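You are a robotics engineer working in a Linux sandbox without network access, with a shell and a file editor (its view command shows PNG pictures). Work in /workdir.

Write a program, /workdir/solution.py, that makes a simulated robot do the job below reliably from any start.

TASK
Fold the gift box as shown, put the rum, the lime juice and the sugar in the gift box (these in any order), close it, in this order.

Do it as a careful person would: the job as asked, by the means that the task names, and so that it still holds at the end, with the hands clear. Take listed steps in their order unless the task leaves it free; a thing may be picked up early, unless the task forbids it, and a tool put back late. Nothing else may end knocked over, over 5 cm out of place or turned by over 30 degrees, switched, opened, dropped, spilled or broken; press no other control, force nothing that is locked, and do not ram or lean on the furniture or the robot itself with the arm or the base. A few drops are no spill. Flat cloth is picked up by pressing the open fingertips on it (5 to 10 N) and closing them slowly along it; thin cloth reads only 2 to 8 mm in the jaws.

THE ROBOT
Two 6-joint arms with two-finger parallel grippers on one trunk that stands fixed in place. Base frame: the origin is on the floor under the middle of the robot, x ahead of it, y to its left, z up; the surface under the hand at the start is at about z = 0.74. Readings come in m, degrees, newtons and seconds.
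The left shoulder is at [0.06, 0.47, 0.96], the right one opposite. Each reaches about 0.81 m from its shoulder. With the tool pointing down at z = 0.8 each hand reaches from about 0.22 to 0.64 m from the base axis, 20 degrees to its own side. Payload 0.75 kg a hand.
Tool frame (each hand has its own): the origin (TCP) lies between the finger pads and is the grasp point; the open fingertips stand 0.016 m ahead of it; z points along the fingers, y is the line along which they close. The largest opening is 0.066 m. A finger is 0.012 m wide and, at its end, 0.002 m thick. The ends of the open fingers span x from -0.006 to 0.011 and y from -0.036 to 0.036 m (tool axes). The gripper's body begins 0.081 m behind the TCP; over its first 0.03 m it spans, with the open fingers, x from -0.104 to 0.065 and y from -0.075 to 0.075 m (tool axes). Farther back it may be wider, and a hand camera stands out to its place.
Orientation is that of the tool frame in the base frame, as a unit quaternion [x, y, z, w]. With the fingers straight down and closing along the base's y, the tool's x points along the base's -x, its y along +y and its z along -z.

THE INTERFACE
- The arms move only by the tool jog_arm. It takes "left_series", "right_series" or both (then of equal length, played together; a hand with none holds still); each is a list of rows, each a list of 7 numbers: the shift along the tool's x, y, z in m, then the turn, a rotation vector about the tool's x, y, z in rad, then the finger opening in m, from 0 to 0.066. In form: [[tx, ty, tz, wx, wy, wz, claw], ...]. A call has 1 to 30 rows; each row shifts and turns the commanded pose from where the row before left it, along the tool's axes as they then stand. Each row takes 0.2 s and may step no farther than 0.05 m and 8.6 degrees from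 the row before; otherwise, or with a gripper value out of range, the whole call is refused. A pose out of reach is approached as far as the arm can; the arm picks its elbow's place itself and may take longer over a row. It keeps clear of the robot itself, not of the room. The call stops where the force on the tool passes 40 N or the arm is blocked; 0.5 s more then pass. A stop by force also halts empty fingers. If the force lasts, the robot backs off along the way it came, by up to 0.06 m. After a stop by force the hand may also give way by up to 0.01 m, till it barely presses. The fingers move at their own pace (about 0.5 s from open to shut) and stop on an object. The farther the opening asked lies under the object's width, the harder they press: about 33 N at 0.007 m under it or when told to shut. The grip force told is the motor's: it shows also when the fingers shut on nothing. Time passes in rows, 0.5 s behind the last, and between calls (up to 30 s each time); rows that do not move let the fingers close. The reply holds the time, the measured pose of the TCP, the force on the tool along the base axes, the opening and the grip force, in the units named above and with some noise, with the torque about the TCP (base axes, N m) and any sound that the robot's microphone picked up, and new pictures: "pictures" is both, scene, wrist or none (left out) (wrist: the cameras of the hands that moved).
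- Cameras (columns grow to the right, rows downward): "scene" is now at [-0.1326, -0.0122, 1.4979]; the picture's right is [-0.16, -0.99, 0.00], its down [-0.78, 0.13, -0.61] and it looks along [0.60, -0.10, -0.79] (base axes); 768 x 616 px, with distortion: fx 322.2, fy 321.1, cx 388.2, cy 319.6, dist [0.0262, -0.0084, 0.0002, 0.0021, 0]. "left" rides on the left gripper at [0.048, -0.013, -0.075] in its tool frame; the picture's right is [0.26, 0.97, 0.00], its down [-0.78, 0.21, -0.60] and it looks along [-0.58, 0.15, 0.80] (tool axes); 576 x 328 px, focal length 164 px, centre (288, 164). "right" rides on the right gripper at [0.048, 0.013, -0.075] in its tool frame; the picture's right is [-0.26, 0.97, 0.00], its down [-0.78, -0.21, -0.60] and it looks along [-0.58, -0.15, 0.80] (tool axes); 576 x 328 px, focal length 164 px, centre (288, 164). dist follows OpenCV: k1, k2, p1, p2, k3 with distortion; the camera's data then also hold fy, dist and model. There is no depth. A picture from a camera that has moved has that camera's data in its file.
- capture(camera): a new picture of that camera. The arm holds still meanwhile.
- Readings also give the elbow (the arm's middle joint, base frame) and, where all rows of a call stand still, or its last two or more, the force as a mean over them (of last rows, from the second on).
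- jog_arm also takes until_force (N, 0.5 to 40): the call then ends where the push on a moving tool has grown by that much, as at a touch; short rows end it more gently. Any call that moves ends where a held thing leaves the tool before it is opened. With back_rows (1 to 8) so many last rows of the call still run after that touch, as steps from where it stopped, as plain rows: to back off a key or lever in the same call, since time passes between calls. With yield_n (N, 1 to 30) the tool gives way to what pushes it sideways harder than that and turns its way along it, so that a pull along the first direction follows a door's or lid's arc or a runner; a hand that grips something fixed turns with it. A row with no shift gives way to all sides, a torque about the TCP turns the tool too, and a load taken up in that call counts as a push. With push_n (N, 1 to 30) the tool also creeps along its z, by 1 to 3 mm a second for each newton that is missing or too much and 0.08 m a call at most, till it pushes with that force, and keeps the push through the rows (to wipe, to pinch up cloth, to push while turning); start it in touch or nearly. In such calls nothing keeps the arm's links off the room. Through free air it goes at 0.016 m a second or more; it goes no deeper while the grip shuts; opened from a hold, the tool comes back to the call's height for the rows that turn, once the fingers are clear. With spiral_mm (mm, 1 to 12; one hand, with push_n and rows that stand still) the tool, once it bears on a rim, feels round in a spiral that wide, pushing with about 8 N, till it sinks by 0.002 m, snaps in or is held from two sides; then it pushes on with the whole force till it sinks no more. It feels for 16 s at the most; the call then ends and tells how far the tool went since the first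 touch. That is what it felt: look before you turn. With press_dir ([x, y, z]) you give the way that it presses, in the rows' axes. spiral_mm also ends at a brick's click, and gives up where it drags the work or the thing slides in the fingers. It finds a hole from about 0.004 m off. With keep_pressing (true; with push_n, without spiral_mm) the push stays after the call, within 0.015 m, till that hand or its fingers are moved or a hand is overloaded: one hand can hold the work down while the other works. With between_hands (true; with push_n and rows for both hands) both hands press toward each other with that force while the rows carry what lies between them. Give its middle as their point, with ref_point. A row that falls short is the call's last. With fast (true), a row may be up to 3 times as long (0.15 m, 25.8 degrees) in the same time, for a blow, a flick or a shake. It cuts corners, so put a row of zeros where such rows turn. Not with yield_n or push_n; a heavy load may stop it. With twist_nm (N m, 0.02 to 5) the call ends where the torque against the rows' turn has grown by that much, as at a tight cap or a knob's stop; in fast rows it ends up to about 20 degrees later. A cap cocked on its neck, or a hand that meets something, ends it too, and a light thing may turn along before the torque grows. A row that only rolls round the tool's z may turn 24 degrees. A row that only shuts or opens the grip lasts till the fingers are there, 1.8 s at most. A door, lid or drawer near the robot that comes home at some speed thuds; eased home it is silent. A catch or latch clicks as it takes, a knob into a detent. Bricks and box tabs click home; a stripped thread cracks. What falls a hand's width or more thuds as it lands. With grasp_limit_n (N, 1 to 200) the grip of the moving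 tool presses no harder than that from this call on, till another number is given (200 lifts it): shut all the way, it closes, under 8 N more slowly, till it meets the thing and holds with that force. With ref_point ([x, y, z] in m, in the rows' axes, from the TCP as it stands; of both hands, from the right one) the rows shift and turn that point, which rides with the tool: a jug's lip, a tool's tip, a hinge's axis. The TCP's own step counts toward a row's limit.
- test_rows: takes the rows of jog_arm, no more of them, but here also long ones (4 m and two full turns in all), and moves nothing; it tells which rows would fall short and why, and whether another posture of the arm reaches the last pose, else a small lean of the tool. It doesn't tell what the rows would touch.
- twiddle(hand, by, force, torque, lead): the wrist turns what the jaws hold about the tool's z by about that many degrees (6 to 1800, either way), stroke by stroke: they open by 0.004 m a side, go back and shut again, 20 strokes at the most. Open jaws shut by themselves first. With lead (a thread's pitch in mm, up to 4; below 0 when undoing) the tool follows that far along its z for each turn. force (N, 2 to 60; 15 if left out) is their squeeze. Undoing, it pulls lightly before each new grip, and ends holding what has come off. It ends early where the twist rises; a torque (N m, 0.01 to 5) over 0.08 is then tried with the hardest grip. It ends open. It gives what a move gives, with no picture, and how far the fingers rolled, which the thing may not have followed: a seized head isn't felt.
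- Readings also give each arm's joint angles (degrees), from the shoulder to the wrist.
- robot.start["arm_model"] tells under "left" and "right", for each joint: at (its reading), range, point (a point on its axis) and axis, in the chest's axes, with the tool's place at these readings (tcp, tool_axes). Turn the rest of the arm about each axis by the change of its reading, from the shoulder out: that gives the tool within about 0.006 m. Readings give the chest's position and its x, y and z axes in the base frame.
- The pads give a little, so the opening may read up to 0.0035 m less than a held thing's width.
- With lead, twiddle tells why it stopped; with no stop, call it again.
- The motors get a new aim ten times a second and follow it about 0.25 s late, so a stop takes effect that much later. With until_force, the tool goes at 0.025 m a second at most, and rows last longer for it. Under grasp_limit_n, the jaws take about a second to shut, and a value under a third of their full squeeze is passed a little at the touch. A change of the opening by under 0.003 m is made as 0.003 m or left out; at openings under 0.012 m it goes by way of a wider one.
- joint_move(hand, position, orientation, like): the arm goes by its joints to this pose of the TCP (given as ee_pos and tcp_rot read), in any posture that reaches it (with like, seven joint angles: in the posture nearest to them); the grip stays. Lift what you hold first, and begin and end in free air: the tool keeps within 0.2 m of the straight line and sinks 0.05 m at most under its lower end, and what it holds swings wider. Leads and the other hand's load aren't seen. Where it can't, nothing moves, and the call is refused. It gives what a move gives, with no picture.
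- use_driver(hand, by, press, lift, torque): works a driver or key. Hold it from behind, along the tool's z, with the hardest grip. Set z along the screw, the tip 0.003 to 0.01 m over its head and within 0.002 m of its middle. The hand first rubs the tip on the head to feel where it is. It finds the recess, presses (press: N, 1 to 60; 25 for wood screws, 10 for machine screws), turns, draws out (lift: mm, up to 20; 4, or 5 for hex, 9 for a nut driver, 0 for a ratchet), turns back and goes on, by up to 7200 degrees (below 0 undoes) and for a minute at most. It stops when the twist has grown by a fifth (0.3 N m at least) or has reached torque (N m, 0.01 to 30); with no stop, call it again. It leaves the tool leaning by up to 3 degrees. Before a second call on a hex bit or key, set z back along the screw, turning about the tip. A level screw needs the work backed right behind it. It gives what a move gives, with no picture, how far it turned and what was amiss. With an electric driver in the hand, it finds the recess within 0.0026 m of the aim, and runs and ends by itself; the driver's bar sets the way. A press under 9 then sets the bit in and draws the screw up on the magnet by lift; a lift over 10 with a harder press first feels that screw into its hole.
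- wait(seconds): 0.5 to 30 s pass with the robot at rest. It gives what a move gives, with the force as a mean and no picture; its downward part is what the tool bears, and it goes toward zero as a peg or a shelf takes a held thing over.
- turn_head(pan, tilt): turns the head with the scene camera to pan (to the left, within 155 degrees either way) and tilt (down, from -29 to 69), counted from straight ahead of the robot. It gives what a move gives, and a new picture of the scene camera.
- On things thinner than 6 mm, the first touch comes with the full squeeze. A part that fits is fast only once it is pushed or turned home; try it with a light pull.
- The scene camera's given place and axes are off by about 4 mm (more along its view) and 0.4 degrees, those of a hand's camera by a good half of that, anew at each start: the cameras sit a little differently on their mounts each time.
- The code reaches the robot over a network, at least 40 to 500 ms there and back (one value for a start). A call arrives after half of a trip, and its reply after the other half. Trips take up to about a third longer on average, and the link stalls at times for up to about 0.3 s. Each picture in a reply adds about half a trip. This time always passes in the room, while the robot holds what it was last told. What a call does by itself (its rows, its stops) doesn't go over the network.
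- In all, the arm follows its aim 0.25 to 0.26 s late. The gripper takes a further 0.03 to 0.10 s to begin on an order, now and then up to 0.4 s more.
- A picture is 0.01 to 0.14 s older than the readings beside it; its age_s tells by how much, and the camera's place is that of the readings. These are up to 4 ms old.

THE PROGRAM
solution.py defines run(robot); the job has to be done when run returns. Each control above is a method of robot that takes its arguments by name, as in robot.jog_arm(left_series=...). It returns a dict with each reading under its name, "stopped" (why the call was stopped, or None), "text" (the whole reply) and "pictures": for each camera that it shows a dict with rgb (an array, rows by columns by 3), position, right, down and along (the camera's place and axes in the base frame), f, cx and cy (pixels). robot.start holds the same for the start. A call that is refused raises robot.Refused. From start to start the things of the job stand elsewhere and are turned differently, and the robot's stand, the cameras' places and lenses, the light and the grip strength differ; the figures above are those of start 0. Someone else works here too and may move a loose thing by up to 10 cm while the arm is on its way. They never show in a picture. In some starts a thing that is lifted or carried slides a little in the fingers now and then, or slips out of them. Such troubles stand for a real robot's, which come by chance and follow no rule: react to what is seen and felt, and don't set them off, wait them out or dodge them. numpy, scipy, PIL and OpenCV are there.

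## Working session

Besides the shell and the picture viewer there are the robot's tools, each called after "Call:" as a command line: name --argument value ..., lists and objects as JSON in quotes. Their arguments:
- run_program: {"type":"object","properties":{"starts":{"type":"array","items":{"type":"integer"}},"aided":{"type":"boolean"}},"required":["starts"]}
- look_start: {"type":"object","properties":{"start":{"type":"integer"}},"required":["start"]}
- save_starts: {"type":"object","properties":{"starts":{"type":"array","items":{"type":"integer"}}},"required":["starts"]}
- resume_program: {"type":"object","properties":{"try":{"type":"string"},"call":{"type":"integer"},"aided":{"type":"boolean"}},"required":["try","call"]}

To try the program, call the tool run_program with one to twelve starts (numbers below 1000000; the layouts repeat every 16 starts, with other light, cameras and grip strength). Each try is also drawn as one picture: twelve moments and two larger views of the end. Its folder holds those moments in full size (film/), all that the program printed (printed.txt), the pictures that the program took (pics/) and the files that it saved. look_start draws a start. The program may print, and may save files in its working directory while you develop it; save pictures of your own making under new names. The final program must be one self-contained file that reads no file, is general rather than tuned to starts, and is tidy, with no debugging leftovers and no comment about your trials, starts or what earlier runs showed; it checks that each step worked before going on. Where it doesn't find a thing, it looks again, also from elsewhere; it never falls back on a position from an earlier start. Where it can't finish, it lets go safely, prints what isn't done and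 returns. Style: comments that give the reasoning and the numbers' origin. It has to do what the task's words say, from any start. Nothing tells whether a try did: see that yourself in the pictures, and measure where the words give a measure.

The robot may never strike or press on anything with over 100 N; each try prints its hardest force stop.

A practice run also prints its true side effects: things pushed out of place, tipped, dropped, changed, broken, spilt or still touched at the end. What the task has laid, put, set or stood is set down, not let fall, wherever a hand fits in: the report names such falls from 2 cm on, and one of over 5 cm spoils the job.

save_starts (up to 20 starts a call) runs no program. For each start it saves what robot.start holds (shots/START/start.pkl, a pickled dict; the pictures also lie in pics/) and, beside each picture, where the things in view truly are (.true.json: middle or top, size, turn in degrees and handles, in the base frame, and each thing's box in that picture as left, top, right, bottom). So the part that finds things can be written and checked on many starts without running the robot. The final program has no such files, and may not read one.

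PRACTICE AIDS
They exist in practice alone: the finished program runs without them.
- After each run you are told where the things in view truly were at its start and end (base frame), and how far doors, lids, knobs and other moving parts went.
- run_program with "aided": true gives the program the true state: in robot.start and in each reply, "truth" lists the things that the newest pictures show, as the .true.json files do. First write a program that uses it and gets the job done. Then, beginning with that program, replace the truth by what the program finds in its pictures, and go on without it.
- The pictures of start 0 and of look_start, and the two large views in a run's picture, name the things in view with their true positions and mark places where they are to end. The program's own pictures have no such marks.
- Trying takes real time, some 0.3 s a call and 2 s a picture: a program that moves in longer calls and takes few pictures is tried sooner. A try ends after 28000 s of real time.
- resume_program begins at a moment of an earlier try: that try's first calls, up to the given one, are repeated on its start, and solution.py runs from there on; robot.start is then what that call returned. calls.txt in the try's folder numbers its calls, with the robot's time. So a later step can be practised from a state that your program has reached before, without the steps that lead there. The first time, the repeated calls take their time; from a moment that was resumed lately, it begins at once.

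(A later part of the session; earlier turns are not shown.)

```bash
cd /workdir; sed -n '520,900p' dev/job.py
```

```text
        body, hand, wing = self.body, "right", SIDE[su] + " wing"
        rot = spin(UP, su * (15 + 5 * su)) @ np.c_[-U, UP, V]
        pose = lambda a, back=0: self.on(wing, [su * 121, -304 - back, 1.5], rot, {wing: a})
        self.take_front()
        body.swing(hand, pose(self.eye.angles[wing], 90), 0.05)
        self.eye.expect(4, {"lid": self.eye.angles["lid"]})
        self.look(hand, [{wing: a} for a in (0, 35, 74)] if self.attempt else [{}])
        start = self.eye.angles[wing]
        body.move(hand, [pose(start)], 0.012)
        body.grip(hand, 0, 4, grasp_limit_n=200)
        need(self.holds(hand, 0.8, 6), "the fingers missed the wing")
        self.eye.expect(6, {wing: 74})
        body.move(hand, [pose(a) for a in np.arange(start, 141, 5)])
        self.robot.wait(seconds=2)
        need(self.holds(hand, 0.8, 6), "the wing slipped from the fingers")
        body.move(hand, [pose(a) for a in np.arange(140, 70, -6)])
        body.grip(hand, 0.03, 2)
        body.move(hand, [pose(70, 90)], 0.015)

    def fold_flap(self):
        body, hand = self.body, "right"
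        pose = lambda lid, flap, back=0: self.on("flap", [0, -358 - back, 1.5], np.c_[-U, UP, V], {"lid": lid, "flap": flap})
        now = lambda: np.array([self.eye.angles["lid"], self.eye.angles["flap"]])
        self.take_front()
        body.swing(hand, pose(*now(), 55), 0.05)
        self.eye.expect(4, {"lid": self.eye.angles["lid"]})
        self.look(hand)
        body.move(hand, [pose(*now())], 0.012)
        body.grip(hand, 0, 4, grasp_limit_n=200)
        need(self.holds(hand, 0.8, 6), "the fingers missed the flap")
        stations = [now(), (30, 50), (2, 110), (2, 85)]
        for a, b in zip(stations, stations[1:]):
            body.move(hand, [pose(*step) for step in np.linspace(a, b, int(np.abs(np.subtract(a, b)).max() / 3) + 2)[1:]])
        need(self.holds(hand, 0.8, 6), "the flap slipped from the fingers")
        # The outer finger stays on the flap while the inner one lifts away.
        rot = astride(-V, -1, 3, 0)
        swept = lambda angle, opening: self.at(np.array([0, -332.6, 1.5]) + radial(-V, angle, 33, 1.5) + opening / 2 * rot[:, 1], rot)
        body.move(hand, [swept(88, 3)], 0.004)
        body.move(hand, [swept(92, 66)], 0.011, opening=OPEN)
        angles = np.arange(92, 143, 3)
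        body.trace(hand, [swept(a, 66) for a in angles], [self.force(radial(-V, a + 90, 1.2 + a / 40)) for a in angles])
        self.robot.wait(seconds=1)
        body.move(hand, [swept(a, 66) for a in np.arange(140, 79, -8)])
        self.rise(hand, 120)
        self.eye.expect(4, {"lid": 7, "back wall": -1, "flap": 82})

    def crease_wing(self, su):
        """Folds a standing wing nearly flat on the lid, while the left hand pins the lid."""
        wing = SIDE[su] + " wing"
        if not (self.holds("left", -1, 1) and self.where("left")[2] < 15):
            self.park("right")
            self.release("left", 25)
            self.hold("left", 0, -162, 0, 35)
        self.eye.expect(2, {"lid": 1, "back wall": -1})
        self.sweep("right", (su * 87.2, -270), 45.2, min(self.eye.angles[wing], 65), 160, 10, -su * 12, 3)
        need(self.gauge("right", wing, (74, 94)) > 85, "the wing doesn't stay upright")

    def at_back_wall(self, angle, shift=np.zeros(3)):
        tip = np.array([0, -96.7, 1.5]) + radial(-V, angle, 52.9, 3) - np.interp(angle, [45, 90], [24, 14]) * radial(-V, max(angle, 62), 1)
        return self.behind(tip + shift)

    def raise_back_wall(self):
        body, hand = self.body, "right"
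        self.park(hand)
        self.eye.expect(4, {"lid": 5})
        tipped, held = self.lift_lid(183, 92)
        body.move(hand, [tipped @ self.behind([0, v, z], 50) for v, z in ((-148, 140), (-152, 40))], 0.012)
        body.move(hand, [tipped @ self.at_back_wall(0, s * V) for s in (-22, 2)], 0.006)
        angles = np.arange(0, 93, 2.5)
        body.trace(hand, [tipped @ self.at_back_wall(a) for a in angles],
                   [self.force(radial(-V, a + 90, 1 + a / 30) + np.interp(a, [30, 70], [3, 0]) * V) for a in angles])
        self.robot.wait(seconds=20)
        body.move(hand, [tipped @ self.at_back_wall(a) for a in np.arange(90, 19, -6)] + [tipped @ self.behind([0, -260, 40])])
        body.move("left", [held] * 3)
        self.park(hand)
        self.look("scene", [{"back wall": wall, "lid": lid} for wall, lid in ((48, 36), (5, 40), (25, 36), (0, 5))])
        need(self.eye.angles["back wall"] + self.eye.angles["lid"] > 65, "the back wall doesn't stay up")

    def on_lid(self, wall, lid, reach=12, off=0.0):
        """The shut right fingertips stand on the lid's outer face, this far from its crease."""
        tip = apply(folded(np.eye(4), {"back wall": wall, "lid": lid})["lid"], np.array([0, -149.6 - reach, -2 - off]) / 1000)
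        return self.behind(tip * 1000, np.interp(wall + lid, [90, 180], [55, 30]))

    def lid_push(self, stations):
        """The right hand's path through stations: angles of back wall and lid, push forward and down (N)."""
        return [self.on_lid(wall, lid) for wall, lid, _, _ in stations], [self.force(ahead * V - down * UP) for _, _, ahead, down in stations]

    def close(self):
        body = self.body
        self.carry(self.work_place())
        self.release("left", 30)
        self.rise("left", 90)

        def corner(gape, reach, roll, opening):
            rot = astride(V, 1, max(roll - gape, -4), 0)
            tip = np.array([0, -100.4, 54.3]) + radial(V, gape, reach, -1.5) - 2.5 * rot[:, 0]
            return box @ frame(rot, (tip + opening / 2 * rot[:, 1]) / 1000)

        box = self.eye.box
        body.swing("left", corner(9, 228, 45, 0), 0)
        self.eye.loosen(0.005, 0.05)
        self.look("left")
        box = self.eye.box
        body.move("left", [corner(-4, 212, 40, 0), corner(-4, 200.5, 40, 0)], 0.008)
        now = lambda: (self.eye.angles["back wall"], self.eye.angles["lid"])
        body.swing("right", lifted(self.on_lid(*now(), off=60), 30), 0)
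        self.look("right")
        wall, lid = now()
        body.move("right", [self.on_lid(wall, lid, off=10)], 0.01)
        pushed = (86, 52, 2, 3)
        body.trace("right", *self.lid_push(np.vstack([np.linspace((wall, lid, 0, 0), (85, lid, 2, 0), 14), np.linspace((85, lid, 2, 0), pushed, 6)])))
        snap('      raised'); log('        ', self.where("right"))
        body.move("left", [corner(gape, 228, 38, 0) for gape in (0, 18, 36, 52)], 0.02)
        snap('      left up')
        body.move("left", [corner(52, 162, 38, 66)], opening=OPEN)
        last = (52, 162, 38, 66)
        for grip, back, down, push, rows in (((22, 156, 38, 66), 0, 0.5, (86, 72, 2, 4), 14), ((19, 146, 42, 39), 3, 1, (87, 74, 4, 7), 6),
                                             ((9, 146, 42, 39), 3, 2, (88, 83, 5, 8), 10), ((8, 146, 20, 45), 0, 2, (88, 84, 4, 8), 6),
                                             ((6, 150, 6, 60), 0, 3, (88, 86, 4, 8), 4), ((-0.5, 153, 0, 60), 0, 6, (90, 91, 7, 10), 10)):
            self.arms["left"].opening = grip[3] / 1000
            body.together(left=([corner(*step) for step in np.linspace(last, grip, rows + 1)[1:]], [self.force(-back * V - down * UP)] * rows),
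                          right=self.lid_push(np.linspace(pushed, push, rows + 1)[1:]))
            last, pushed = grip, push
            snap('      %s' % (grip,)); log('        ', self.where("left"), self.where("right"), self.arms["left"].force, self.arms["right"].force)
            need(self.arms["left"].pose[2, 3] < corner(*grip)[2, 3] + 0.012, "the lid doesn't go down")
        body.move("right", [self.on_lid(90, 90)] * 3, push=-3 * UP)
        body.move("right", [self.on_lid(90, 90, off=10)], 0.002)
        body.move("right", [self.on_lid(90, 90, -30, 60)], 0.01)
        snap('      right off')
        body.move("left", [corner(0, 153, 0, 60), corner(4, 153, 4, 60)], 0.002)
        for hand in HANDS:
            self.park(hand)
        snap('      parked')
        self.robot.wait(seconds=10)
        self.look("scene", [{"back wall": wall, "lid": lid} for wall, lid in ((89, 91), (86, 75), (55, 42), (47, 36))])
        need(self.eye.angles["back wall"] + self.eye.angles["lid"] > 175, "the lid doesn't stay shut")


class Job(Lid):
    """Handles the things, and runs the steps."""

    def __init__(self, robot):
        super().__init__(robot)
        self.done, self.things = set(), {}

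    def survey(self, item):
        """Finds a thing with the scene camera, with the hands moved out of the way if need be."""
        for x, y in ((0.33, 0.42), (0.25, 0.25), (0.27, 0.62), (0.5, 0.6)):
            for hand in HANDS:
                self.park(hand, x, y)
            view = self.eye.capture("scene")
            camera = self.eye.camera("scene", view, self.eye.state)
            score, pose = max((item.find(view, camera, (0.49, s * 0.33), (0.28, 0.33)) for s in (1, -1)), key=lambda found: found[0])
            if score > item.least:
                self.things[item] = pose
                return
        raise Stop(f"the {item.name} isn't found")

    def in_reach(self, hand, *poses):
        postures = (self.arms[hand].posture(pose) for pose in poses)
        return all(q is not None and q[2] > np.radians(22) and q[4] > np.radians(15) and abs(q[5]) < np.radians(160) for q in postures)

    @staticmethod
    def grip_on(item, roll, lean, az):
        """The fingers' pose in the thing's axes: by its heavy part, 12 mm down its sides."""
        return frame(tool(roll, lean, az), np.array([0, -10 * bool(item.marks), item.height - 12]) / 1000)

    def pick(self, hand, item, grip, opening=66):
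        body, pose = self.body, self.things[item]
        self.over(hand, pose @ grip, opening, 110)
        for height in (95, 45):
            for _ in range(3):
                body.move(hand, [lifted(pose @ grip, height)], 0.015, grasp_limit_n=200)
                view = self.eye.capture(hand)
                camera = self.eye.camera(hand, view, self.eye.state)
                score, seen = item.refine(view, camera, pose)
                if score < item.least:
                    score, seen = item.find(view, camera, pose[:2, 3], (0.12, 0.12), pose[2, 3])
                need(score > item.least - 0.05, f"the {item.name} isn't under the hand")
                if not item.marks and gap(seen, pose)[1] > 90:
                    seen = seen @ frame(spin(UP, 180))
                (shift, angle), pose = gap(seen, pose), seen
                self.things[item] = pose
                need(angle < 60, f"the {item.name} lies another way round")
                if shift < 0.02 and angle < 10:
                    break
        self.settle(hand, lifted(pose @ grip, 22), 0.002)
        body.move(hand, [pose @ grip], 0.005)
        body.grip(hand, 0, 6, grasp_limit_n=22)
        need(self.holds(hand, item.width - 6, item.width + 4), f"the fingers missed the {item.name}")
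        grip = frame(grip[:3, :3], [0, *(inverse(pose) @ self.arms[hand].pose)[1:3, 3]])
        body.carrying = hand, item, pose @ grip
        return grip

    def convey(self, hand, goal):
        """Along a straight line, turning about the upright the way round that the wrist allows."""
        arm = self.arms[hand]
        start, q = arm.aim, arm.goal + arm.error
        angle, end = yaw_of(goal @ inverse(start)), arm.posture(goal)
        need(end is not None, f"the {hand} hand can't reach {goal[:3, 3].round(3)}")
        wrist = (end - q)[[0, 5]] @ arm.axes[[0, 5], 2]
        angle += 2 * np.pi * round((wrist - angle) / (2 * np.pi))
        turned = lambda s: frame(turn([0, 0, s * angle]) @ start[:3, :3], blend(start, goal, s)[:3, 3])
        self.body.move(hand, [turned(s) for s in np.linspace(0, 1, int(abs(angle) / 0.1) + 2)[1:-1]] + [goal], 0.015)

    def set_down(self, hand, item, pose):
        arm = self.arms[hand]
        for height in (26, 8):
            self.settle(hand, lifted(pose, height), 0.002)
        self.body.move(hand, [frame(pos=(pose[2, 3] - arm.pose[2, 3] - 0.0015) * UP) @ arm.aim] * 3, 0.004)
        need(self.holds(hand, item.width - 6, item.width + 4), f"the {item.name} slipped from the fingers")
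        self.body.carrying = None
        self.body.grip(hand, item.width / 1000 + 0.007, 4, grasp_limit_n=200)
        self.body.move(hand, [lifted(pose, 25), lifted(pose, 75)], 0.008)

    def put_back(self):
        """A thing that is still in the fingers after a failure goes back to where it was taken from."""
        if self.body.carrying:
            hand, item, pose = self.body.carrying
            if self.holds(hand, item.width - 6, item.width + 4):
                self.body.move(hand, [self.arms[hand].aim] * 2)
                if gap(self.arms[hand].pose, pose)[0] > 0.06:
                    self.rise(hand, 80)
                    self.convey(hand, lifted(pose, 66))
                self.set_down(hand, item, pose)

    def in_the_way(self, item, pose):
        """Whether the blank or the hands would meet a thing that lies here while the box is folded."""
        corners = apply(pose, item.corners)
        if ((corners[:, 0] < 0.575) & (corners[:, 1] > -0.41) & (corners[:, 1] < 0.385)).any():
            return True
        for s in np.linspace(0, 1, 6):
            u, v, _ = apply(inverse(blend(self.eye.box, self.first_place(), s)), corners).T * 1000
            if ((np.abs(u) < 160) & (v > -395) & (v < 225)).any() and s > 0:
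                return True
        return False

    def shift(self, item):
        """Lays a thing on a free spot at the side, well in reach."""
        pose = self.things[item]
        hand = "left" if pose[1, 3] > 0 else "right"
        others = [other[:2, 3] for thing, other in self.things.items() if thing is not item]
        goals = [spot(x, OWN[hand] * y, yaw) for x in np.arange(max(0.32, self.edge + 0.07), 0.54, 0.03)
                 for y in np.arange(0.44, 0.57, 0.02) for yaw in np.degrees(yaw_of(pose)) + np.arange(-90, 91, 30)]
        goals = [g for g in goals if all(np.linalg.norm(g[:2, 3] - other) > 0.135 for other in others) and not self.in_the_way(item, g)]
        goals.sort(key=lambda g: gap(g, pose) @ np.array([1, 0.001]))
        grips = (self.grip_on(item, roll, lean, az) for roll in (0, 8, -8) for lean in (0, 12, -12, 24, -24, 36, -36, 45, -45) for az in (0, 180))
        for grip in grips:
            if self.in_reach(hand, pose @ grip, lifted(pose @ grip, 100)):
                goal = next((g for g in goals[:40] if self.in_reach(hand, g @ grip, lifted(g @ grip, 75))), None)
                if goal is not None:
                    break
        else:
            raise Stop(f"the {item.name} is out of reach")
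        grip = self.pick(hand, item, grip)
        self.rise(hand, 45)
        self.convey(hand, lifted(goal @ grip, 35))
        self.set_down(hand, item, goal @ grip)
        self.things[item] = goal

    def clear_table(self):
        for item in ITEMS:
            self.survey(item)
        for _ in range(2 * len(ITEMS)):
            blocking = [item for item in ITEMS if self.in_the_way(item, self.things[item])]
            if not blocking:
                return
            self.shift(blocking[0])
            self.survey(blocking[0])
        raise Stop("a thing stays in the way")

    def turn_box(self):
        """Turns the open box to face the robot, so that both hands can come in low over its sides."""
        self.park("right")
        goal = spot(self.work_place()[0, 3], -0.02, 90)
        for _ in range(3):
            self.carry(goal)
            self.release("left", 25)
            self.park("left")
            self.eye.loosen(0.008, 0.08)
            self.look("scene")
            if gap(self.eye.box, goal)[0] < 0.02 and gap(self.eye.box, goal)[1] < 8:
                return
        raise Stop("the box doesn't turn")

    def load(self, item):
        self.survey(item)
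        inside = np.abs((inverse(self.eye.box) @ self.things[item])[:2, 3]).max() < 0.1
        goal = lambda: self.eye.box @ item.place
        for _ in range(2):
            pose = lifted(self.things[item], 3 * inside)
            hand = "left" if pose[1, 3] > self.eye.box[1, 3] else "right"
            ways = [(self.grip_on(item, 0, -8, az), flip) for az in ((0, 180) if item.marks else (0,)) for flip in ((0,) if item.marks else (0, 180))]
            ways = [(grip, flip) for grip, flip in ways if self.in_reach(
                hand, goal() @ grip, *(lifted(pose @ frame(spin(UP, flip)) @ grip, z) for z in (0, 100)))]
            if ways or inside:
                break
            self.shift(item)
        need(ways, f"the {item.name} is out of reach")
        grip, flip = min(ways, key=lambda way: inside * gap(pose @ frame(spin(UP, way[1])), goal())[1])
        self.things[item] = pose @ frame(spin(UP, flip))
        grip = self.pick(hand, item, grip, item.width + 11 if inside else 66)
        held = item.place @ grip
        beside = lambda u, z: self.at([u, 25, held[2, 3] * 1000 + z], held[:3, :3])
        if inside:
            self.rise(hand, 78)
            self.convey(hand, lifted(goal() @ grip, 64))
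        else:
            self.rise(hand, 45)
            self.convey(hand, beside(OWN[hand] * 185, 32))
            self.body.move(hand, [beside(OWN[hand] * 170, 64), beside(held[0, 3] * 1000, 64), lifted(goal() @ grip, 64)], 0.012)
        self.look(hand)
        self.set_down(hand, item, goal() @ grip)
        self.body.move(hand, [beside(held[0, 3] * 1000, 100)], 0.012)
        self.eye.loosen()
        view = self.eye.capture(hand)
        self.eye.look(hand, view)
        score, pose = item.refine(view, self.eye.camera(hand, view, self.eye.state), goal())
        self.body.move(hand, [beside(OWN[hand] * 185, 100)])
        need(score > item.least - 0.1, f"the {item.name} isn't seen in the box")
        log('      placed', apply(inverse(self.eye.box), pose[:3, 3]) * 1000, np.abs(apply(inverse(self.eye.box) @ pose, item.corners)).max(0) * 1000)
        u, v, _ = apply(inverse(self.eye.box) @ pose, item.corners).T * 1000
        need(np.abs(u).max() < 85 and v.max() < 85 and v.min() > -100, f"the {item.name} lies where the lid has to go")
        self.things[item] = pose

    def steps(self):
        return [("find the blank", self.locate), ("calibrate the hands", self.calibrate), ("clear the table", self.clear_table),
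                *((f"fold the {SIDE[su]} side", partial(self.fold_side, su)) for su in (-1, 1)),
                ("tuck the front ears", partial(self.tuck_ears, 1)), ("tuck the back ears", partial(self.tuck_ears, -1)),
                ("fold the front wall", self.fold_front),
                *((f"crease the {SIDE[su]} back ear", partial(self.flatten_ear, su)) for su in SIDE),
                ("raise the lid", self.raise_lid),
                *((f"fold the {SIDE[su]} wing", partial(self.fold_wing, su)) for su in SIDE),
                ("fold the flap", self.fold_flap),
                *((f"crease the {SIDE[su]} wing", partial(self.crease_wing, su)) for su in SIDE),
                ("raise the back wall", self.raise_back_wall), ("turn the box", self.turn_box),
                *((f"put in the {item.name}", partial(self.load, item)) for item in ITEMS),
                ("close the box", self.close)]

    def retreat(self):
        try:
            self.put_back()
        except (Stop, self.robot.Refused) as stop:
            print("putting back:", stop)
        self.withdraw()

    def do(self, name, action, tries=6):
        """Tries a step till its checks pass; between tries the hands go away and the box is found anew."""
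        for self.attempt in range(tries):
            try:
                if self.attempt:
                    self.locate()
                action()
                return True
            except (Stop, self.robot.Refused) as stop:
                print(f"{name}: {stop}")
                self.retreat()
        return False
```

```bash
cd /workdir; cat dev/vision.py dev/items.py
```

```text
BOARD = 0.003


def mirrored(outline):
    return outline + [(-u, v) for u, v in reversed(outline)]


def blank_panels():
    """name: (parent, point of the crease, axis about which it folds up, outline), in mm."""
    panels = {
        "floor": (None, (0, 0), (1, 0), mirrored([(91.5, -96.7), (91.5, 96.7)])),
        "front wall": ("floor", (0, 96.7), (1, 0), mirrored([(91.5, 96.7), (91.5, 149.6)])),
        "wall top": ("front wall", (0, 149.6), (1, 0), mirrored([(89.5, 149.6), (89.3, 156.4)])),
        "inner wall": ("wall top", (0, 156.4), (1, 0), mirrored([(89.3, 156.4), (87, 208.4)])),
        "back wall": ("floor", (0, -96.7), (-1, 0), mirrored([(91.5, -149.6), (91.5, -96.7)])),
        "lid": ("back wall", (0, -149.6), (-1, 0), mirrored([(87.2, -332.6), (87.2, -149.6)])),
        "flap": ("lid", (0, -332.6), (-1, 0), mirrored([(71.5, -376.6), (85.5, -332.6)])),
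    }
    side = [(91.5, -93.1), (144.7, -93.1), (144.7, 93.1), (91.5, 93.1)]
    ear = [(93, 93.1), (143.5, 93.1), (143.5, 135), (135, 151.5), (93, 151.5)]
    wing = [(87.2, -330), (132.4, -312), (132.4, -207), (122, -186), (107, -167), (87.2, -154)]
    tab = [(32, 208.4), (65, 208.4), (62, 211.5), (35, 211.5)]
    for name, s in (("far", 1), ("near", -1)):
        panels[name + " side"] = ("floor", (s * 91.5, 0), (0, -s), [(s * u, v) for u, v in side])
        panels[name + " front ear"] = (name + " side", (0, 93.1), (1, 0), [(s * u, v) for u, v in ear])
        panels[name + " back ear"] = (name + " side", (0, -93.1), (-1, 0), [(s * u, -v) for u, v in ear])
        panels[name + " tab"] = ("inner wall", (0, 208.4), (1, 0), [(s * u, v) for u, v in tab])
        panels[name + " wing"] = ("lid", (s * 87.2, 0), (0, -s), [(s * u, v) for u, v in wing])
    return panels


class Panel:
    """A convex piece of board, in the coordinates of the flat blank."""

    def __init__(self, parent, crease, axis, outline):
        self.parent = parent
        self.crease = np.array([crease[0] / 1000, crease[1] / 1000, BOARD / 2])
        self.axis = np.array([*axis, 0.0])
        corners = np.c_[np.array(outline) / 1000, np.zeros(len(outline))]
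        self.corners = np.vstack([corners, corners + [0, 0, BOARD]])
        normals, offsets, rim = [[0, 0, 1], [0, 0, -1]], [BOARD, 0], []
        for a, b in zip(corners, np.roll(corners, -1, 0)):
            out = unit(np.cross(b - a, [0, 0, 1]))
            out *= np.sign(out @ (a - corners.mean(0)))
            normals.append(out)
            offsets.append(out @ a)
            n = max(1, round(np.linalg.norm(b - a) / 0.005))
            for s in (np.arange(n) + 0.5) / n:
                rim += [[a + s * (b - a) + [0, 0, z], unit(b - a), out, [0, 0, up]] for z, up in ((0, -1), (BOARD, 1))]
        self.normals, self.offsets = np.array(normals, float), np.array(offsets)
        self.rim = np.array(rim, float)

    def hit(self, origin, rays):
        """Distance along each ray to the panel; inf where it misses."""
        rate = rays @ self.normals.T
        at = (self.offsets - self.normals @ origin) / np.where(np.abs(rate) < 1e-9, 1e-9, rate)
        enter, leave = np.where(rate < 0, at, 0).max(1), np.where(rate >= 0, at, np.inf).min(1)
        return np.where(enter < leave, enter, np.inf)


PANELS = {name: Panel(*spec) for name, spec in blank_panels().items()}


def folded(pose, angles):
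    """Pose of each panel, for the floor's pose and the creases' angles (degrees)."""
    poses = {"floor": pose}
    for name, panel in PANELS.items():
        if panel.parent:
            rot = turn(panel.axis * np.radians(angles.get(name, 0.0)))
            poses[name] = poses[panel.parent] @ frame(rot, panel.crease - rot @ panel.crease)
    return poses


FINGER = np.array([(x, y, z) for xs, ys, z in (((-6, 11), (0, 2), 0), ((-14, 20), (0, 32), -52), ((-22, 22), (-4, 30), -97))
                   for x in xs for y in ys]) / 1000


class View:
    """A picture with its camera."""

    def __init__(self, picture, arm=None):
        u, _, vt = np.linalg.svd(np.array([picture["right"], picture["down"], picture["along"]], float).T)
        self.pose = frame(u @ vt, picture["position"])
        self.focal = np.array([picture["f"], picture.get("fy") or picture["f"]], float)
        self.centre = np.array([picture["cx"], picture["cy"]], float) - 0.5
        self.dist = np.array(picture["dist"] if picture.get("dist") is not None else np.zeros(5), float)
        self.rgb = cv2.GaussianBlur(np.asarray(picture["rgb"], np.float32), (0, 0), 0.7)
        self.size = np.array(self.rgb.shape[1::-1])
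        self.clear = np.ones(self.rgb.shape[:2], np.uint8)
        for side in (1, -1) if arm else ():
            corners = apply(inverse(self.pose) @ arm.reading, (FINGER + [0, arm.width / 2, 0]) * [1, side, 1])
            corners = corners[:, :2] / corners[:, 2:].clip(0.003) * self.focal + self.centre
            cv2.fillConvexPoly(self.clear, cv2.convexHull(corners.astype(np.int32)), 0)

    def pixels(self, points):
        """Pixels of points given in the camera's axes."""
        x, y = points[..., 0] / points[..., 2], points[..., 1] / points[..., 2]
        k1, k2, p1, p2, k3 = self.dist
        r2 = np.minimum(x * x + y * y, 3.0)
        grow = 1 + r2 * (k1 + r2 * (k2 + r2 * k3))
        bent = [x * grow + 2 * p1 * x * y + p2 * (r2 + 2 * x * x), y * grow + p1 * (r2 + 2 * y * y) + 2 * p2 * x * y]
        return np.stack(bent, -1) * self.focal + self.centre

    def rays(self, pixels):
        rays = np.c_[(pixels - self.centre) / self.focal, np.ones(len(pixels))]
        for _ in range(5 if self.dist.any() else 0):
            rays[:, :2] += (pixels - self.pixels(rays)) / self.focal
        return rays

    def colours(self, pixels):
        grid = pixels.reshape(len(pixels), -1, 2).astype(np.float32)
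        return cv2.remap(self.rgb, grid[..., 0], grid[..., 1], cv2.INTER_LINEAR).reshape(*pixels.shape[:-1], 3)

    def inside(self, pixels, margin=1):
        """Whether these pixels are in the picture and not hidden by the hand's own fingers."""
        cells = np.clip(np.nan_to_num(pixels), 0, self.size - 1).astype(int)
        return ((pixels >= margin) & (pixels <= self.size - 1 - margin)).all(-1) & (self.clear[cells[..., 1], cells[..., 0]] > 0)


def depth(poses, rays):
    """Distance to the board along rays from the origin, for panel poses in the camera's axes."""
    return np.min([PANELS[n].hit(inverse(m)[:3, 3], rays @ m[:3, :3]) for n, m in poses.items()], 0)


def silhouette(view, poses):
    """Points of the board's outline against its background: panel names, flat places, pixels, outward normals."""
    names, places, pixels, normals = [], [], [], []
    for name, m in poses.items():
        rim = PANELS[name].rim
        point, along, out, up = apply(m, rim[:, 0]), *(rim[:, i] @ m[:3, :3].T for i in (1, 2, 3))
        # An edge is a contour where just one of its two faces looks at the camera.
        keep = ((point * out).sum(1) * (point * up).sum(1) < 0) & (point[:, 2] > 0.03)
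        point, away = point[keep], np.cross(point, along)[keep]
        away *= np.sign((away * (out + up)[keep]).sum(1))[:, None]
        names += [name] * len(point)
        places.append(rim[keep, 0])
        pixels.append(view.pixels(point))
        normals.append(away[:, :2] / np.linalg.norm(away[:, :2], axis=1, keepdims=True))
    names, places, pixels, normals = np.array(names), np.vstack(places), np.vstack(pixels), np.vstack(normals)
    keep = view.inside(pixels, 4)
    for off in (1.0, 4.0):
        keep[keep] = np.isinf(depth(poses, view.rays(pixels[keep] + off * normals[keep])))
    return names[keep], places[keep], pixels[keep], normals[keep]


def find_edges(view, pixels, normals, reach):
    """How far out along each normal the board gives way to its background; nan where it doesn't."""
    offs = np.arange(-reach - 6, reach + 7.0)
    path = pixels[:, None] + offs[None, :, None] * normals[:, None]
    rgb, seen = view.colours(path), view.inside(path)
    at = lambda values, shift: values[:, 6 + shift:len(offs) - 6 + shift]
    before, after = (at(rgb, -4) + at(rgb, -3)) / 2, (at(rgb, 3) + at(rgb, 4)) / 2
    seen = at(seen, -4) & at(seen, 4) & (after.sum(2) > 0.4 * before.sum(2))
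    step = np.roll(rgb, 1, 1) - np.roll(rgb, -1, 1)
    brown = seen & (tint_of(before) > 0.06) & (tint_of(before) - tint_of(after) > 0.025) & ((before - after) @ [1, 0, -1] > 12)
    rows, found = np.arange(len(pixels)), np.full(len(pixels), np.nan)
    tests = [(brown, step @ [1, 0, -1], 3)]
    if reach <= 6:
        # Board in bright light is bleached, and the floor is as brown as the board: there any sharp step counts.
        board = seen & ((tint_of(before) > 0.06) | (before.max(2) > 245)) & (np.linalg.norm(before - after, axis=2) > 12)
        tests.insert(0, (board, np.linalg.norm(step, axis=2), 8))
    for good, slope, least in tests:
        best = (good * at(slope, 0) / (1 + (offs[6:-6] / reach) ** 2)).argmax(1)
        around = slope[rows[:, None], best[:, None] + np.arange(4, 9)].clip(0) ** 2
        place = offs[best + 6] + around @ np.arange(-2, 3) / (around.sum(1) + 1e-6)
        found = np.where(good[rows, best] & (slope[rows, best + 6] > least), place, found)
    return found


def fit(view, model, x, reaches):
    """Fits model(x) -> panel poses in the camera's axes to the outline seen; x is counted in standard deviations.

    Returns x, its covariance and how many outline points agree, of how many that nothing dark hides."""
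    info, agree, total = np.eye(len(x)), 0, 0
    for reach in reaches:
        names, places, pixels, normals = silhouette(view, model(x))
        if len(names) < 8:
            return x, np.eye(len(x)), 0, 0
        offs = find_edges(view, pixels, normals, reach)
        ok = np.isfinite(offs)
        light = np.minimum(*(view.colours(pixels + k * normals).sum(1) for k in (-3, 3)))
        total = int((ok | (light > 0.45 * np.percentile(light, 90))).sum())
        names, places, normals, goal = names[ok], places[ok], normals[ok], (pixels + offs[:, None] * normals)[ok]
        groups = {n: names == n for n in set(names)}

        def misses(x):
            poses, points = model(x), np.zeros((len(places), 3))
            for n, rows in groups.items():
                points[rows] = apply(poses[n], places[rows])
            return ((view.pixels(points) - goal) * normals).sum(1)

        miss = misses(x)
        jac = np.stack([(misses(x + d) - miss) / 1e-3 for d in np.eye(len(x)) * 1e-3], 1)
        step = np.zeros(len(x))
        for scale in np.array([1, 0.5, 0.3, 0.2, 0.2]) * max(reach, 4):
            weight = 0.3 / (1 + ((miss + jac @ step) / scale) ** 2) ** 2 / max(1.0, scale / 2) ** 2
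            info = jac.T @ (jac * weight[:, None]) + np.eye(len(x))
            step = -np.linalg.solve(info, jac.T @ (weight * miss) + x)
        x = x + step
        agree = int((np.abs(miss + jac @ step) < 1.2).sum())
    return x, np.linalg.inv(info), agree, total


def nudged(pose, x):
    """The pose shifted by x[:3] and turned about its own origin by x[3:6], in outer axes."""
    return frame(turn(x[3:6]) @ pose[:3, :3], pose[:3, 3] + x[:3])


JOINTS = {"left": slice(0, 6), "right": slice(12, 18)}
MOUNT = {"left": slice(6, 12), "right": slice(18, 24), "scene": slice(24, 30)}
BOX = slice(30, 34)


class Tracker:
    """Kalman filter over the joints' zero errors, the cameras' mounts and the box's place (x, y, z, yaw)."""

    def __init__(self, body):
        self.body = body
        hand = [np.radians(2.0)] * 6 + [0.002] * 3 + [np.radians(0.25)] * 3
        self.cov = np.diag(np.array(hand * 2 + [0.004] * 3 + [np.radians(0.4)] * 3 + [0.01, 0.01, 0.001, 0.05]) ** 2)
        self.state = np.zeros(34)
        self.state[BOX] = [0.4, 0, TABLE, 0]
        self.angles, self.unsure = dict.fromkeys(PANELS, 0.0), {}

    @staticmethod
    def box_at(state):
        return frame(turn([0, 0, state[BOX][3]]), state[BOX][:3])

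    @property
    def box(self):
        return self.box_at(self.state)

    def place(self, pose):
        self.state[BOX] = [*pose[:2, 3], self.state[BOX][2], np.arctan2(pose[1, 0], pose[0, 0])]

    def loosen(self, shift=0.004, yaw=0.02):
        self.cov[BOX, BOX] += np.diag([shift, shift, 0, yaw]) ** 2

    def camera(self, name, view, state):
        if name == "scene":
            return view.pose @ nudged(np.eye(4), state[MOUNT[name]])
        arm = self.body.arms[name]
        return arm.forward(arm.q + state[JOINTS[name]])[0] @ nudged(inverse(arm.reading) @ view.pose, state[MOUNT[name]])

    def capture(self, name):
        return View(self.body.robot.capture(camera=name)["pictures"][name], self.body.arms.get(name))

    def expect(self, spread, angles):
        """Takes these creases to stand at these angles, give or take spread (degrees)."""
        self.angles.update(angles)
        self.unsure.update(dict.fromkeys(angles, spread))

    def look(self, name, view=None, tries=1, options=({},)):
        """Updates the estimate from a picture; tells whether the box was seen where it was thought to be.

        options are other states of the creases that may hold; the one that explains the outline best is kept."""
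        view = view or self.capture(name)
        unsure = {k: spread for k, spread in self.unsure.items() if spread} | {k: 8.0 for option in options for k in option}
        root, n, spread = np.linalg.cholesky(self.cov), len(self.state), np.array(list(unsure.values()))
        # Play in the joints makes each picture's camera pose a little its own.
        play = np.array([0.0007] * 3 + [0.003] * 3) * (0.2 if name == "scene" else 1)

        def angles(x, option):
            known = self.angles | option
            return known | {k: known[k] + d for k, d in zip(unsure, x[n + 6:] * spread)}

        def model(x, option):
            state = self.state + root @ x[:n]
            camera = nudged(self.camera(name, view, state), x[n:n + 6] * play)
            return folded(inverse(camera) @ self.box_at(state), angles(x, option))

        fits = []
        for i in range(tries + 1):
            guess = np.r_[np.random.default_rng(i).normal(size=n) * (i > 1), np.zeros(6 + len(unsure))]
            reaches = [10, 6, 3, 3] if i == 0 else [30, 30, 20, 12, 6, 3, 3]
            fits += [(*fit(view, lambda x: model(x, option), guess, reaches), option) for option in options]
            x, cov, agree, total, option = max(fits, key=lambda f: f[2] - 0.5 * (f[3] - f[2]) - 0.5 * f[0] @ f[0])
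            if agree > 0.75 * total:
                break
        good = agree >= 30 and agree > 0.42 * total
        note(self, (name, agree, total, round(float(np.linalg.norm(x)), 1), good), (view, model(x, option)))
        if good:
            self.angles = angles(x, option)
            self.unsure |= dict(zip(unsure, np.maximum(spread * np.sqrt(np.diag(cov))[n + 6:], 2.0)))
            self.state, self.cov = self.state + root @ x[:n], root @ cov[:n, :n] @ root.T
            for hand, arm in self.body.arms.items():
                arm.error = self.state[JOINTS[hand]].copy()
        return good

    def search(self, yaws, options=({},)):
        """Finds the box anywhere on the table in a scene picture, trying these turns (degrees)."""
        view = self.capture("scene")
        camera = self.camera("scene", view, self.state)
        rgb = plan_view(view, camera, TABLE)
        tint = tint_of(rgb) - np.median(tint_of(rgb[OPEN_TABLE]))
        brown = np.clip((tint - 0.04) / 0.025, -1, 1) * (rgb.sum(2) > 0.6 * np.median(rgb[OPEN_TABLE].sum(1)))
        brown = np.where((brown > 0) & (rgb[..., 1] > rgb[..., 0]), 0, brown).astype(np.float32)
        best, half = (-np.inf,), 110
        for yaw in yaws:
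            pose, mask = frame(turn([0, 0, np.radians(yaw)]), self.box[:3, 3]), np.zeros((2 * half + 1,) * 2, np.uint8)
            for name, m in folded(pose, self.angles).items():
                rays = apply(m, PANELS[name].corners) - camera[:3, 3]
                shade = camera[:2, 3] + rays[:, :2] * (TABLE - camera[2, 3]) / rays[:, 2:] - pose[:2, 3]
                cv2.fillConvexPoly(mask, cv2.convexHull(np.round(shade[:, ::-1] / CELL + half).astype(np.int32)), 1)
            score = cv2.filter2D(brown, -1, 2.0 * mask - cv2.dilate(mask, np.ones((13, 13))), borderType=cv2.BORDER_CONSTANT)
            cell = np.unravel_index(score.argmax(), score.shape)
            if score[cell] > best[0]:
                best = score[cell], frame(pose[:3, :3], [*GRID[cell], TABLE])
        self.place(best[1])
        self.loosen(0.01, 0.05)
        return self.look("scene", view, 4, options)


CELL = 0.004
GRID = np.stack(np.meshgrid(np.arange(0.1, 0.86, CELL), np.arange(-0.68, 0.68, CELL), indexing="ij"), -1)
OPEN_TABLE = (np.abs(GRID[..., 0] - 0.43) < 0.12) & (np.abs(np.abs(GRID[..., 1]) - 0.45) < 0.15)


def plan_view(view, camera, height):
    """The picture as seen from straight above, for what lies at this height."""
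    return view.colours(view.pixels(apply(inverse(camera), np.dstack([GRID, np.full(GRID.shape[:2], height)]))))


def tint_of(rgb):
    return (rgb[..., 0] - rgb[..., 2]) / (rgb.sum(-1) + 1)


def table_edge(view, camera):
    """x from which on the table is seen to be there."""
    rgb = plan_view(view, camera, TABLE)
    usual = np.median(rgb[OPEN_TABLE], 0)
    light = rgb.sum(2) / usual.sum()
    bare = (np.abs(tint_of(rgb) - tint_of(usual)) < 0.035) & (light > 0.7) & (light < 1.4)
    share = bare[:, OPEN_TABLE.any(0)].mean(1)
    return GRID[np.flatnonzero((share < 0.35) & (GRID[:, 0, 0] < 0.34))[-1] + 1, 0, 0]


def strip(half, v0, v1):
    return mirrored([(half, v0), (half, v1)])


class Item:
    """A thing that lies flat. Its axes: x across, y along it toward the cap; all sizes in mm.

    parts are convex outlines, marks are (outline, value) on the top; feature maps colours to about 1 on the thing."""

    def __init__(self, name, size, parts, marks, feature, least, place):
        self.name, self.parts, self.marks, self.feature = name, parts, marks, feature
        self.width, self.length, self.height = size
        self.least = least
        self.place = frame(turn([0, 0, np.radians(place[2])]), [place[0] / 1000, place[1] / 1000, BOARD])
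        self.corners = np.array([(x / 1000, y / 1000, 0) for outline in parts for x, y in outline])

    def templates(self, yaw, slant, cell):
        """(Expected feature, where it counts) for the outline and for the marks, in the plane of the top, where
        the foot shows shifted by slant (m)."""
        half = int((self.length / 2 + 35) / 1000 / cell)

        def drawn(outlines, shifts):
            image = np.zeros((8 * half + 4,) * 2, np.float32)
            for outline in outlines:
                points = np.array(outline) / 1000 @ turn([0, 0, yaw])[:2, :2].T
                corners = np.vstack([points + s for s in shifts])[:, ::-1] / cell * 4 + 4 * half + 1.5
                cv2.fillConvexPoly(image, cv2.convexHull(np.round(corners).astype(np.int32)), 1)
            return cv2.GaussianBlur(cv2.resize(image, (2 * half + 1,) * 2, interpolation=cv2.INTER_AREA), (0, 0), 0.0013 / cell)

        disc = lambda r: cv2.getStructuringElement(cv2.MORPH_ELLIPSE, (2 * round(r / cell) + 1,) * 2)
        whole, marks = drawn(self.parts, [0, slant]), drawn(self.marks, [0])
        pairs = [(whole, cv2.dilate(whole, disc(0.012)) * (1 - cv2.dilate(marks, disc(0.002))))]
        return pairs + [(1 - marks, cv2.erode(drawn(self.parts[:1], [0]), disc(0.002)))] * bool(self.marks)

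    def match(self, view, camera, middle, reach, cell, yaws, floor):
        """Correlates the plan view round a place with the thing's looks: the best score and turn for each cell, and the cells."""
        top = floor + self.height / 1000
        steps = [np.arange(-round(r / cell), round(r / cell) + 1) * cell for r in np.add(reach, self.length / 2000 + 0.035)]
        grid = np.stack(np.meshgrid(*steps, indexing="ij"), -1) + middle
        points = apply(inverse(camera), np.dstack([grid, np.full(grid.shape[:2], top)]))
        pixels = view.pixels(points)
        seen = view.inside(pixels) & (points[..., 2] > 0.02)
        rgb = view.colours(pixels)
        usual = np.median(rgb[seen], 0) if seen.any() else np.ones(3)
        # The robot's parts are dark and wider than a label's stripe.
        dark = (rgb.max(2) < 0.45 * usual.max()) & (np.ptp(rgb, axis=2) < 25)
        seen &= cv2.morphologyEx(dark.astype(np.uint8), cv2.MORPH_OPEN, np.ones((round(0.012 / cell),) * 2)) == 0
        image, seen = (self.feature(rgb + 4, usual + 4) * seen).astype(np.float32), seen.astype(np.float32)
        slant = (camera[:2, 3] - middle) * (top - floor) / (camera[2, 3] - floor)
        total = lambda a, kernel: cv2.matchTemplate(a, kernel.astype(np.float32), cv2.TM_CCORR)

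        def likeness(looks, counts):
            n = total(seen, counts) + 1
            mean, expected = total(image, counts) / n, total(seen, counts * looks) / n
            spread = (total(image ** 2, counts) / n - mean ** 2).clip(0) + 0.1 ** 2
            spread *= (total(seen, counts * looks ** 2) / n - expected ** 2).clip(0.03)
            return (total(image, counts * looks) / n - mean * expected) / np.sqrt(spread) * np.minimum(1, 1.3 * n / counts.sum())

        scores = np.array([[likeness(*pair) for pair in self.templates(yaw, slant, cell)] for yaw in yaws]).clip(0)
        scores = scores.prod(1) ** (1 / scores.shape[1])
        half = (len(grid) - scores.shape[1]) // 2
        return scores, grid[half:-half, half:-half]

    def refine(self, view, camera, pose):
        """Best score and pose near this one, or near this one turned end for end."""
        best, floor = [], pose[2, 3]
        for start in yaw_of(pose) + np.array([0, np.pi]):
            place, yaw = pose[:2, 3], start
            for reach, cell, step in ((0.016, 0.002, 5.0), (0.004, 0.001, 1.5)):
                yaws = yaw + np.radians(step) * np.arange(-3, 4)
                scores, grid = self.match(view, camera, place, (reach, reach), cell, yaws, floor)
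                k, i, j = np.unravel_index(scores.argmax(), scores.shape)
                place, yaw = grid[i, j], yaws[k]
            best.append((float(scores.max()), frame(turn([0, 0, yaw]), [*place, floor])))
        return max(best, key=lambda found: found[0])

    def find(self, view, camera, middle, reach, floor=TABLE):
        """Best score and pose within reach (x, y) of a place."""
        yaws = np.radians(np.arange(0, 360, 15))
        scores, grid = self.match(view, camera, np.array(middle), reach, CELL, yaws, floor)
        peaks, found = scores.max(0), []
        for _ in range(3):
            cell = np.unravel_index(peaks.argmax(), peaks.shape)
            found.append(self.refine(view, camera, frame(turn([0, 0, yaws[scores[(..., *cell)].argmax()]]), [*grid[cell], floor])))
            peaks[np.linalg.norm(grid - grid[cell], axis=2) < 0.04] = -1
            if found[-1][0] > 0.8:
                break
        return max(found, key=lambda found: found[0])


def yaw_of(pose):
    return np.arctan2(pose[1, 0], pose[0, 0])


def whiteness(rgb, usual):
    return np.clip(np.log(rgb.min(-1) / usual.min()) / 0.4, -2, 2)


def greenness(rgb, usual):
    green = lambda c: (2 * c[..., 1] - c[..., 0] - c[..., 2]) / c.sum(-1)
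    return np.clip((green(rgb) - green(usual) - 0.05) / 0.2, 0, 1)


def blueness(rgb, usual):
    return np.clip((tint_of(usual) - tint_of(rgb) - 0.06) / 0.15, 0, 1)


RUM = Item("rum", (52, 125, 22), [mirrored([(26, -62.5), (26, 25), (10, 43)]), strip(9, 43, 62.5)],
           [strip(20, 11.5, 17.5), strip(20, -56.5, -50.5)], whiteness, 0.56, (43, 14, 180))
LIME = Item("lime juice", (44, 105, 20), [mirrored([(22, -52.5), (22, 17), (9, 33)]), strip(9, 33, 52.5)],
            [strip(16, -43, 1)], greenness, 0.5, (-46, 22, 168))
SUGAR = Item("sugar", (50, 70, 22), [strip(25, -35, 35)], [], blueness, 0.66, (-9, -54, 180))
ITEMS = (SUGAR, LIME, RUM)
```

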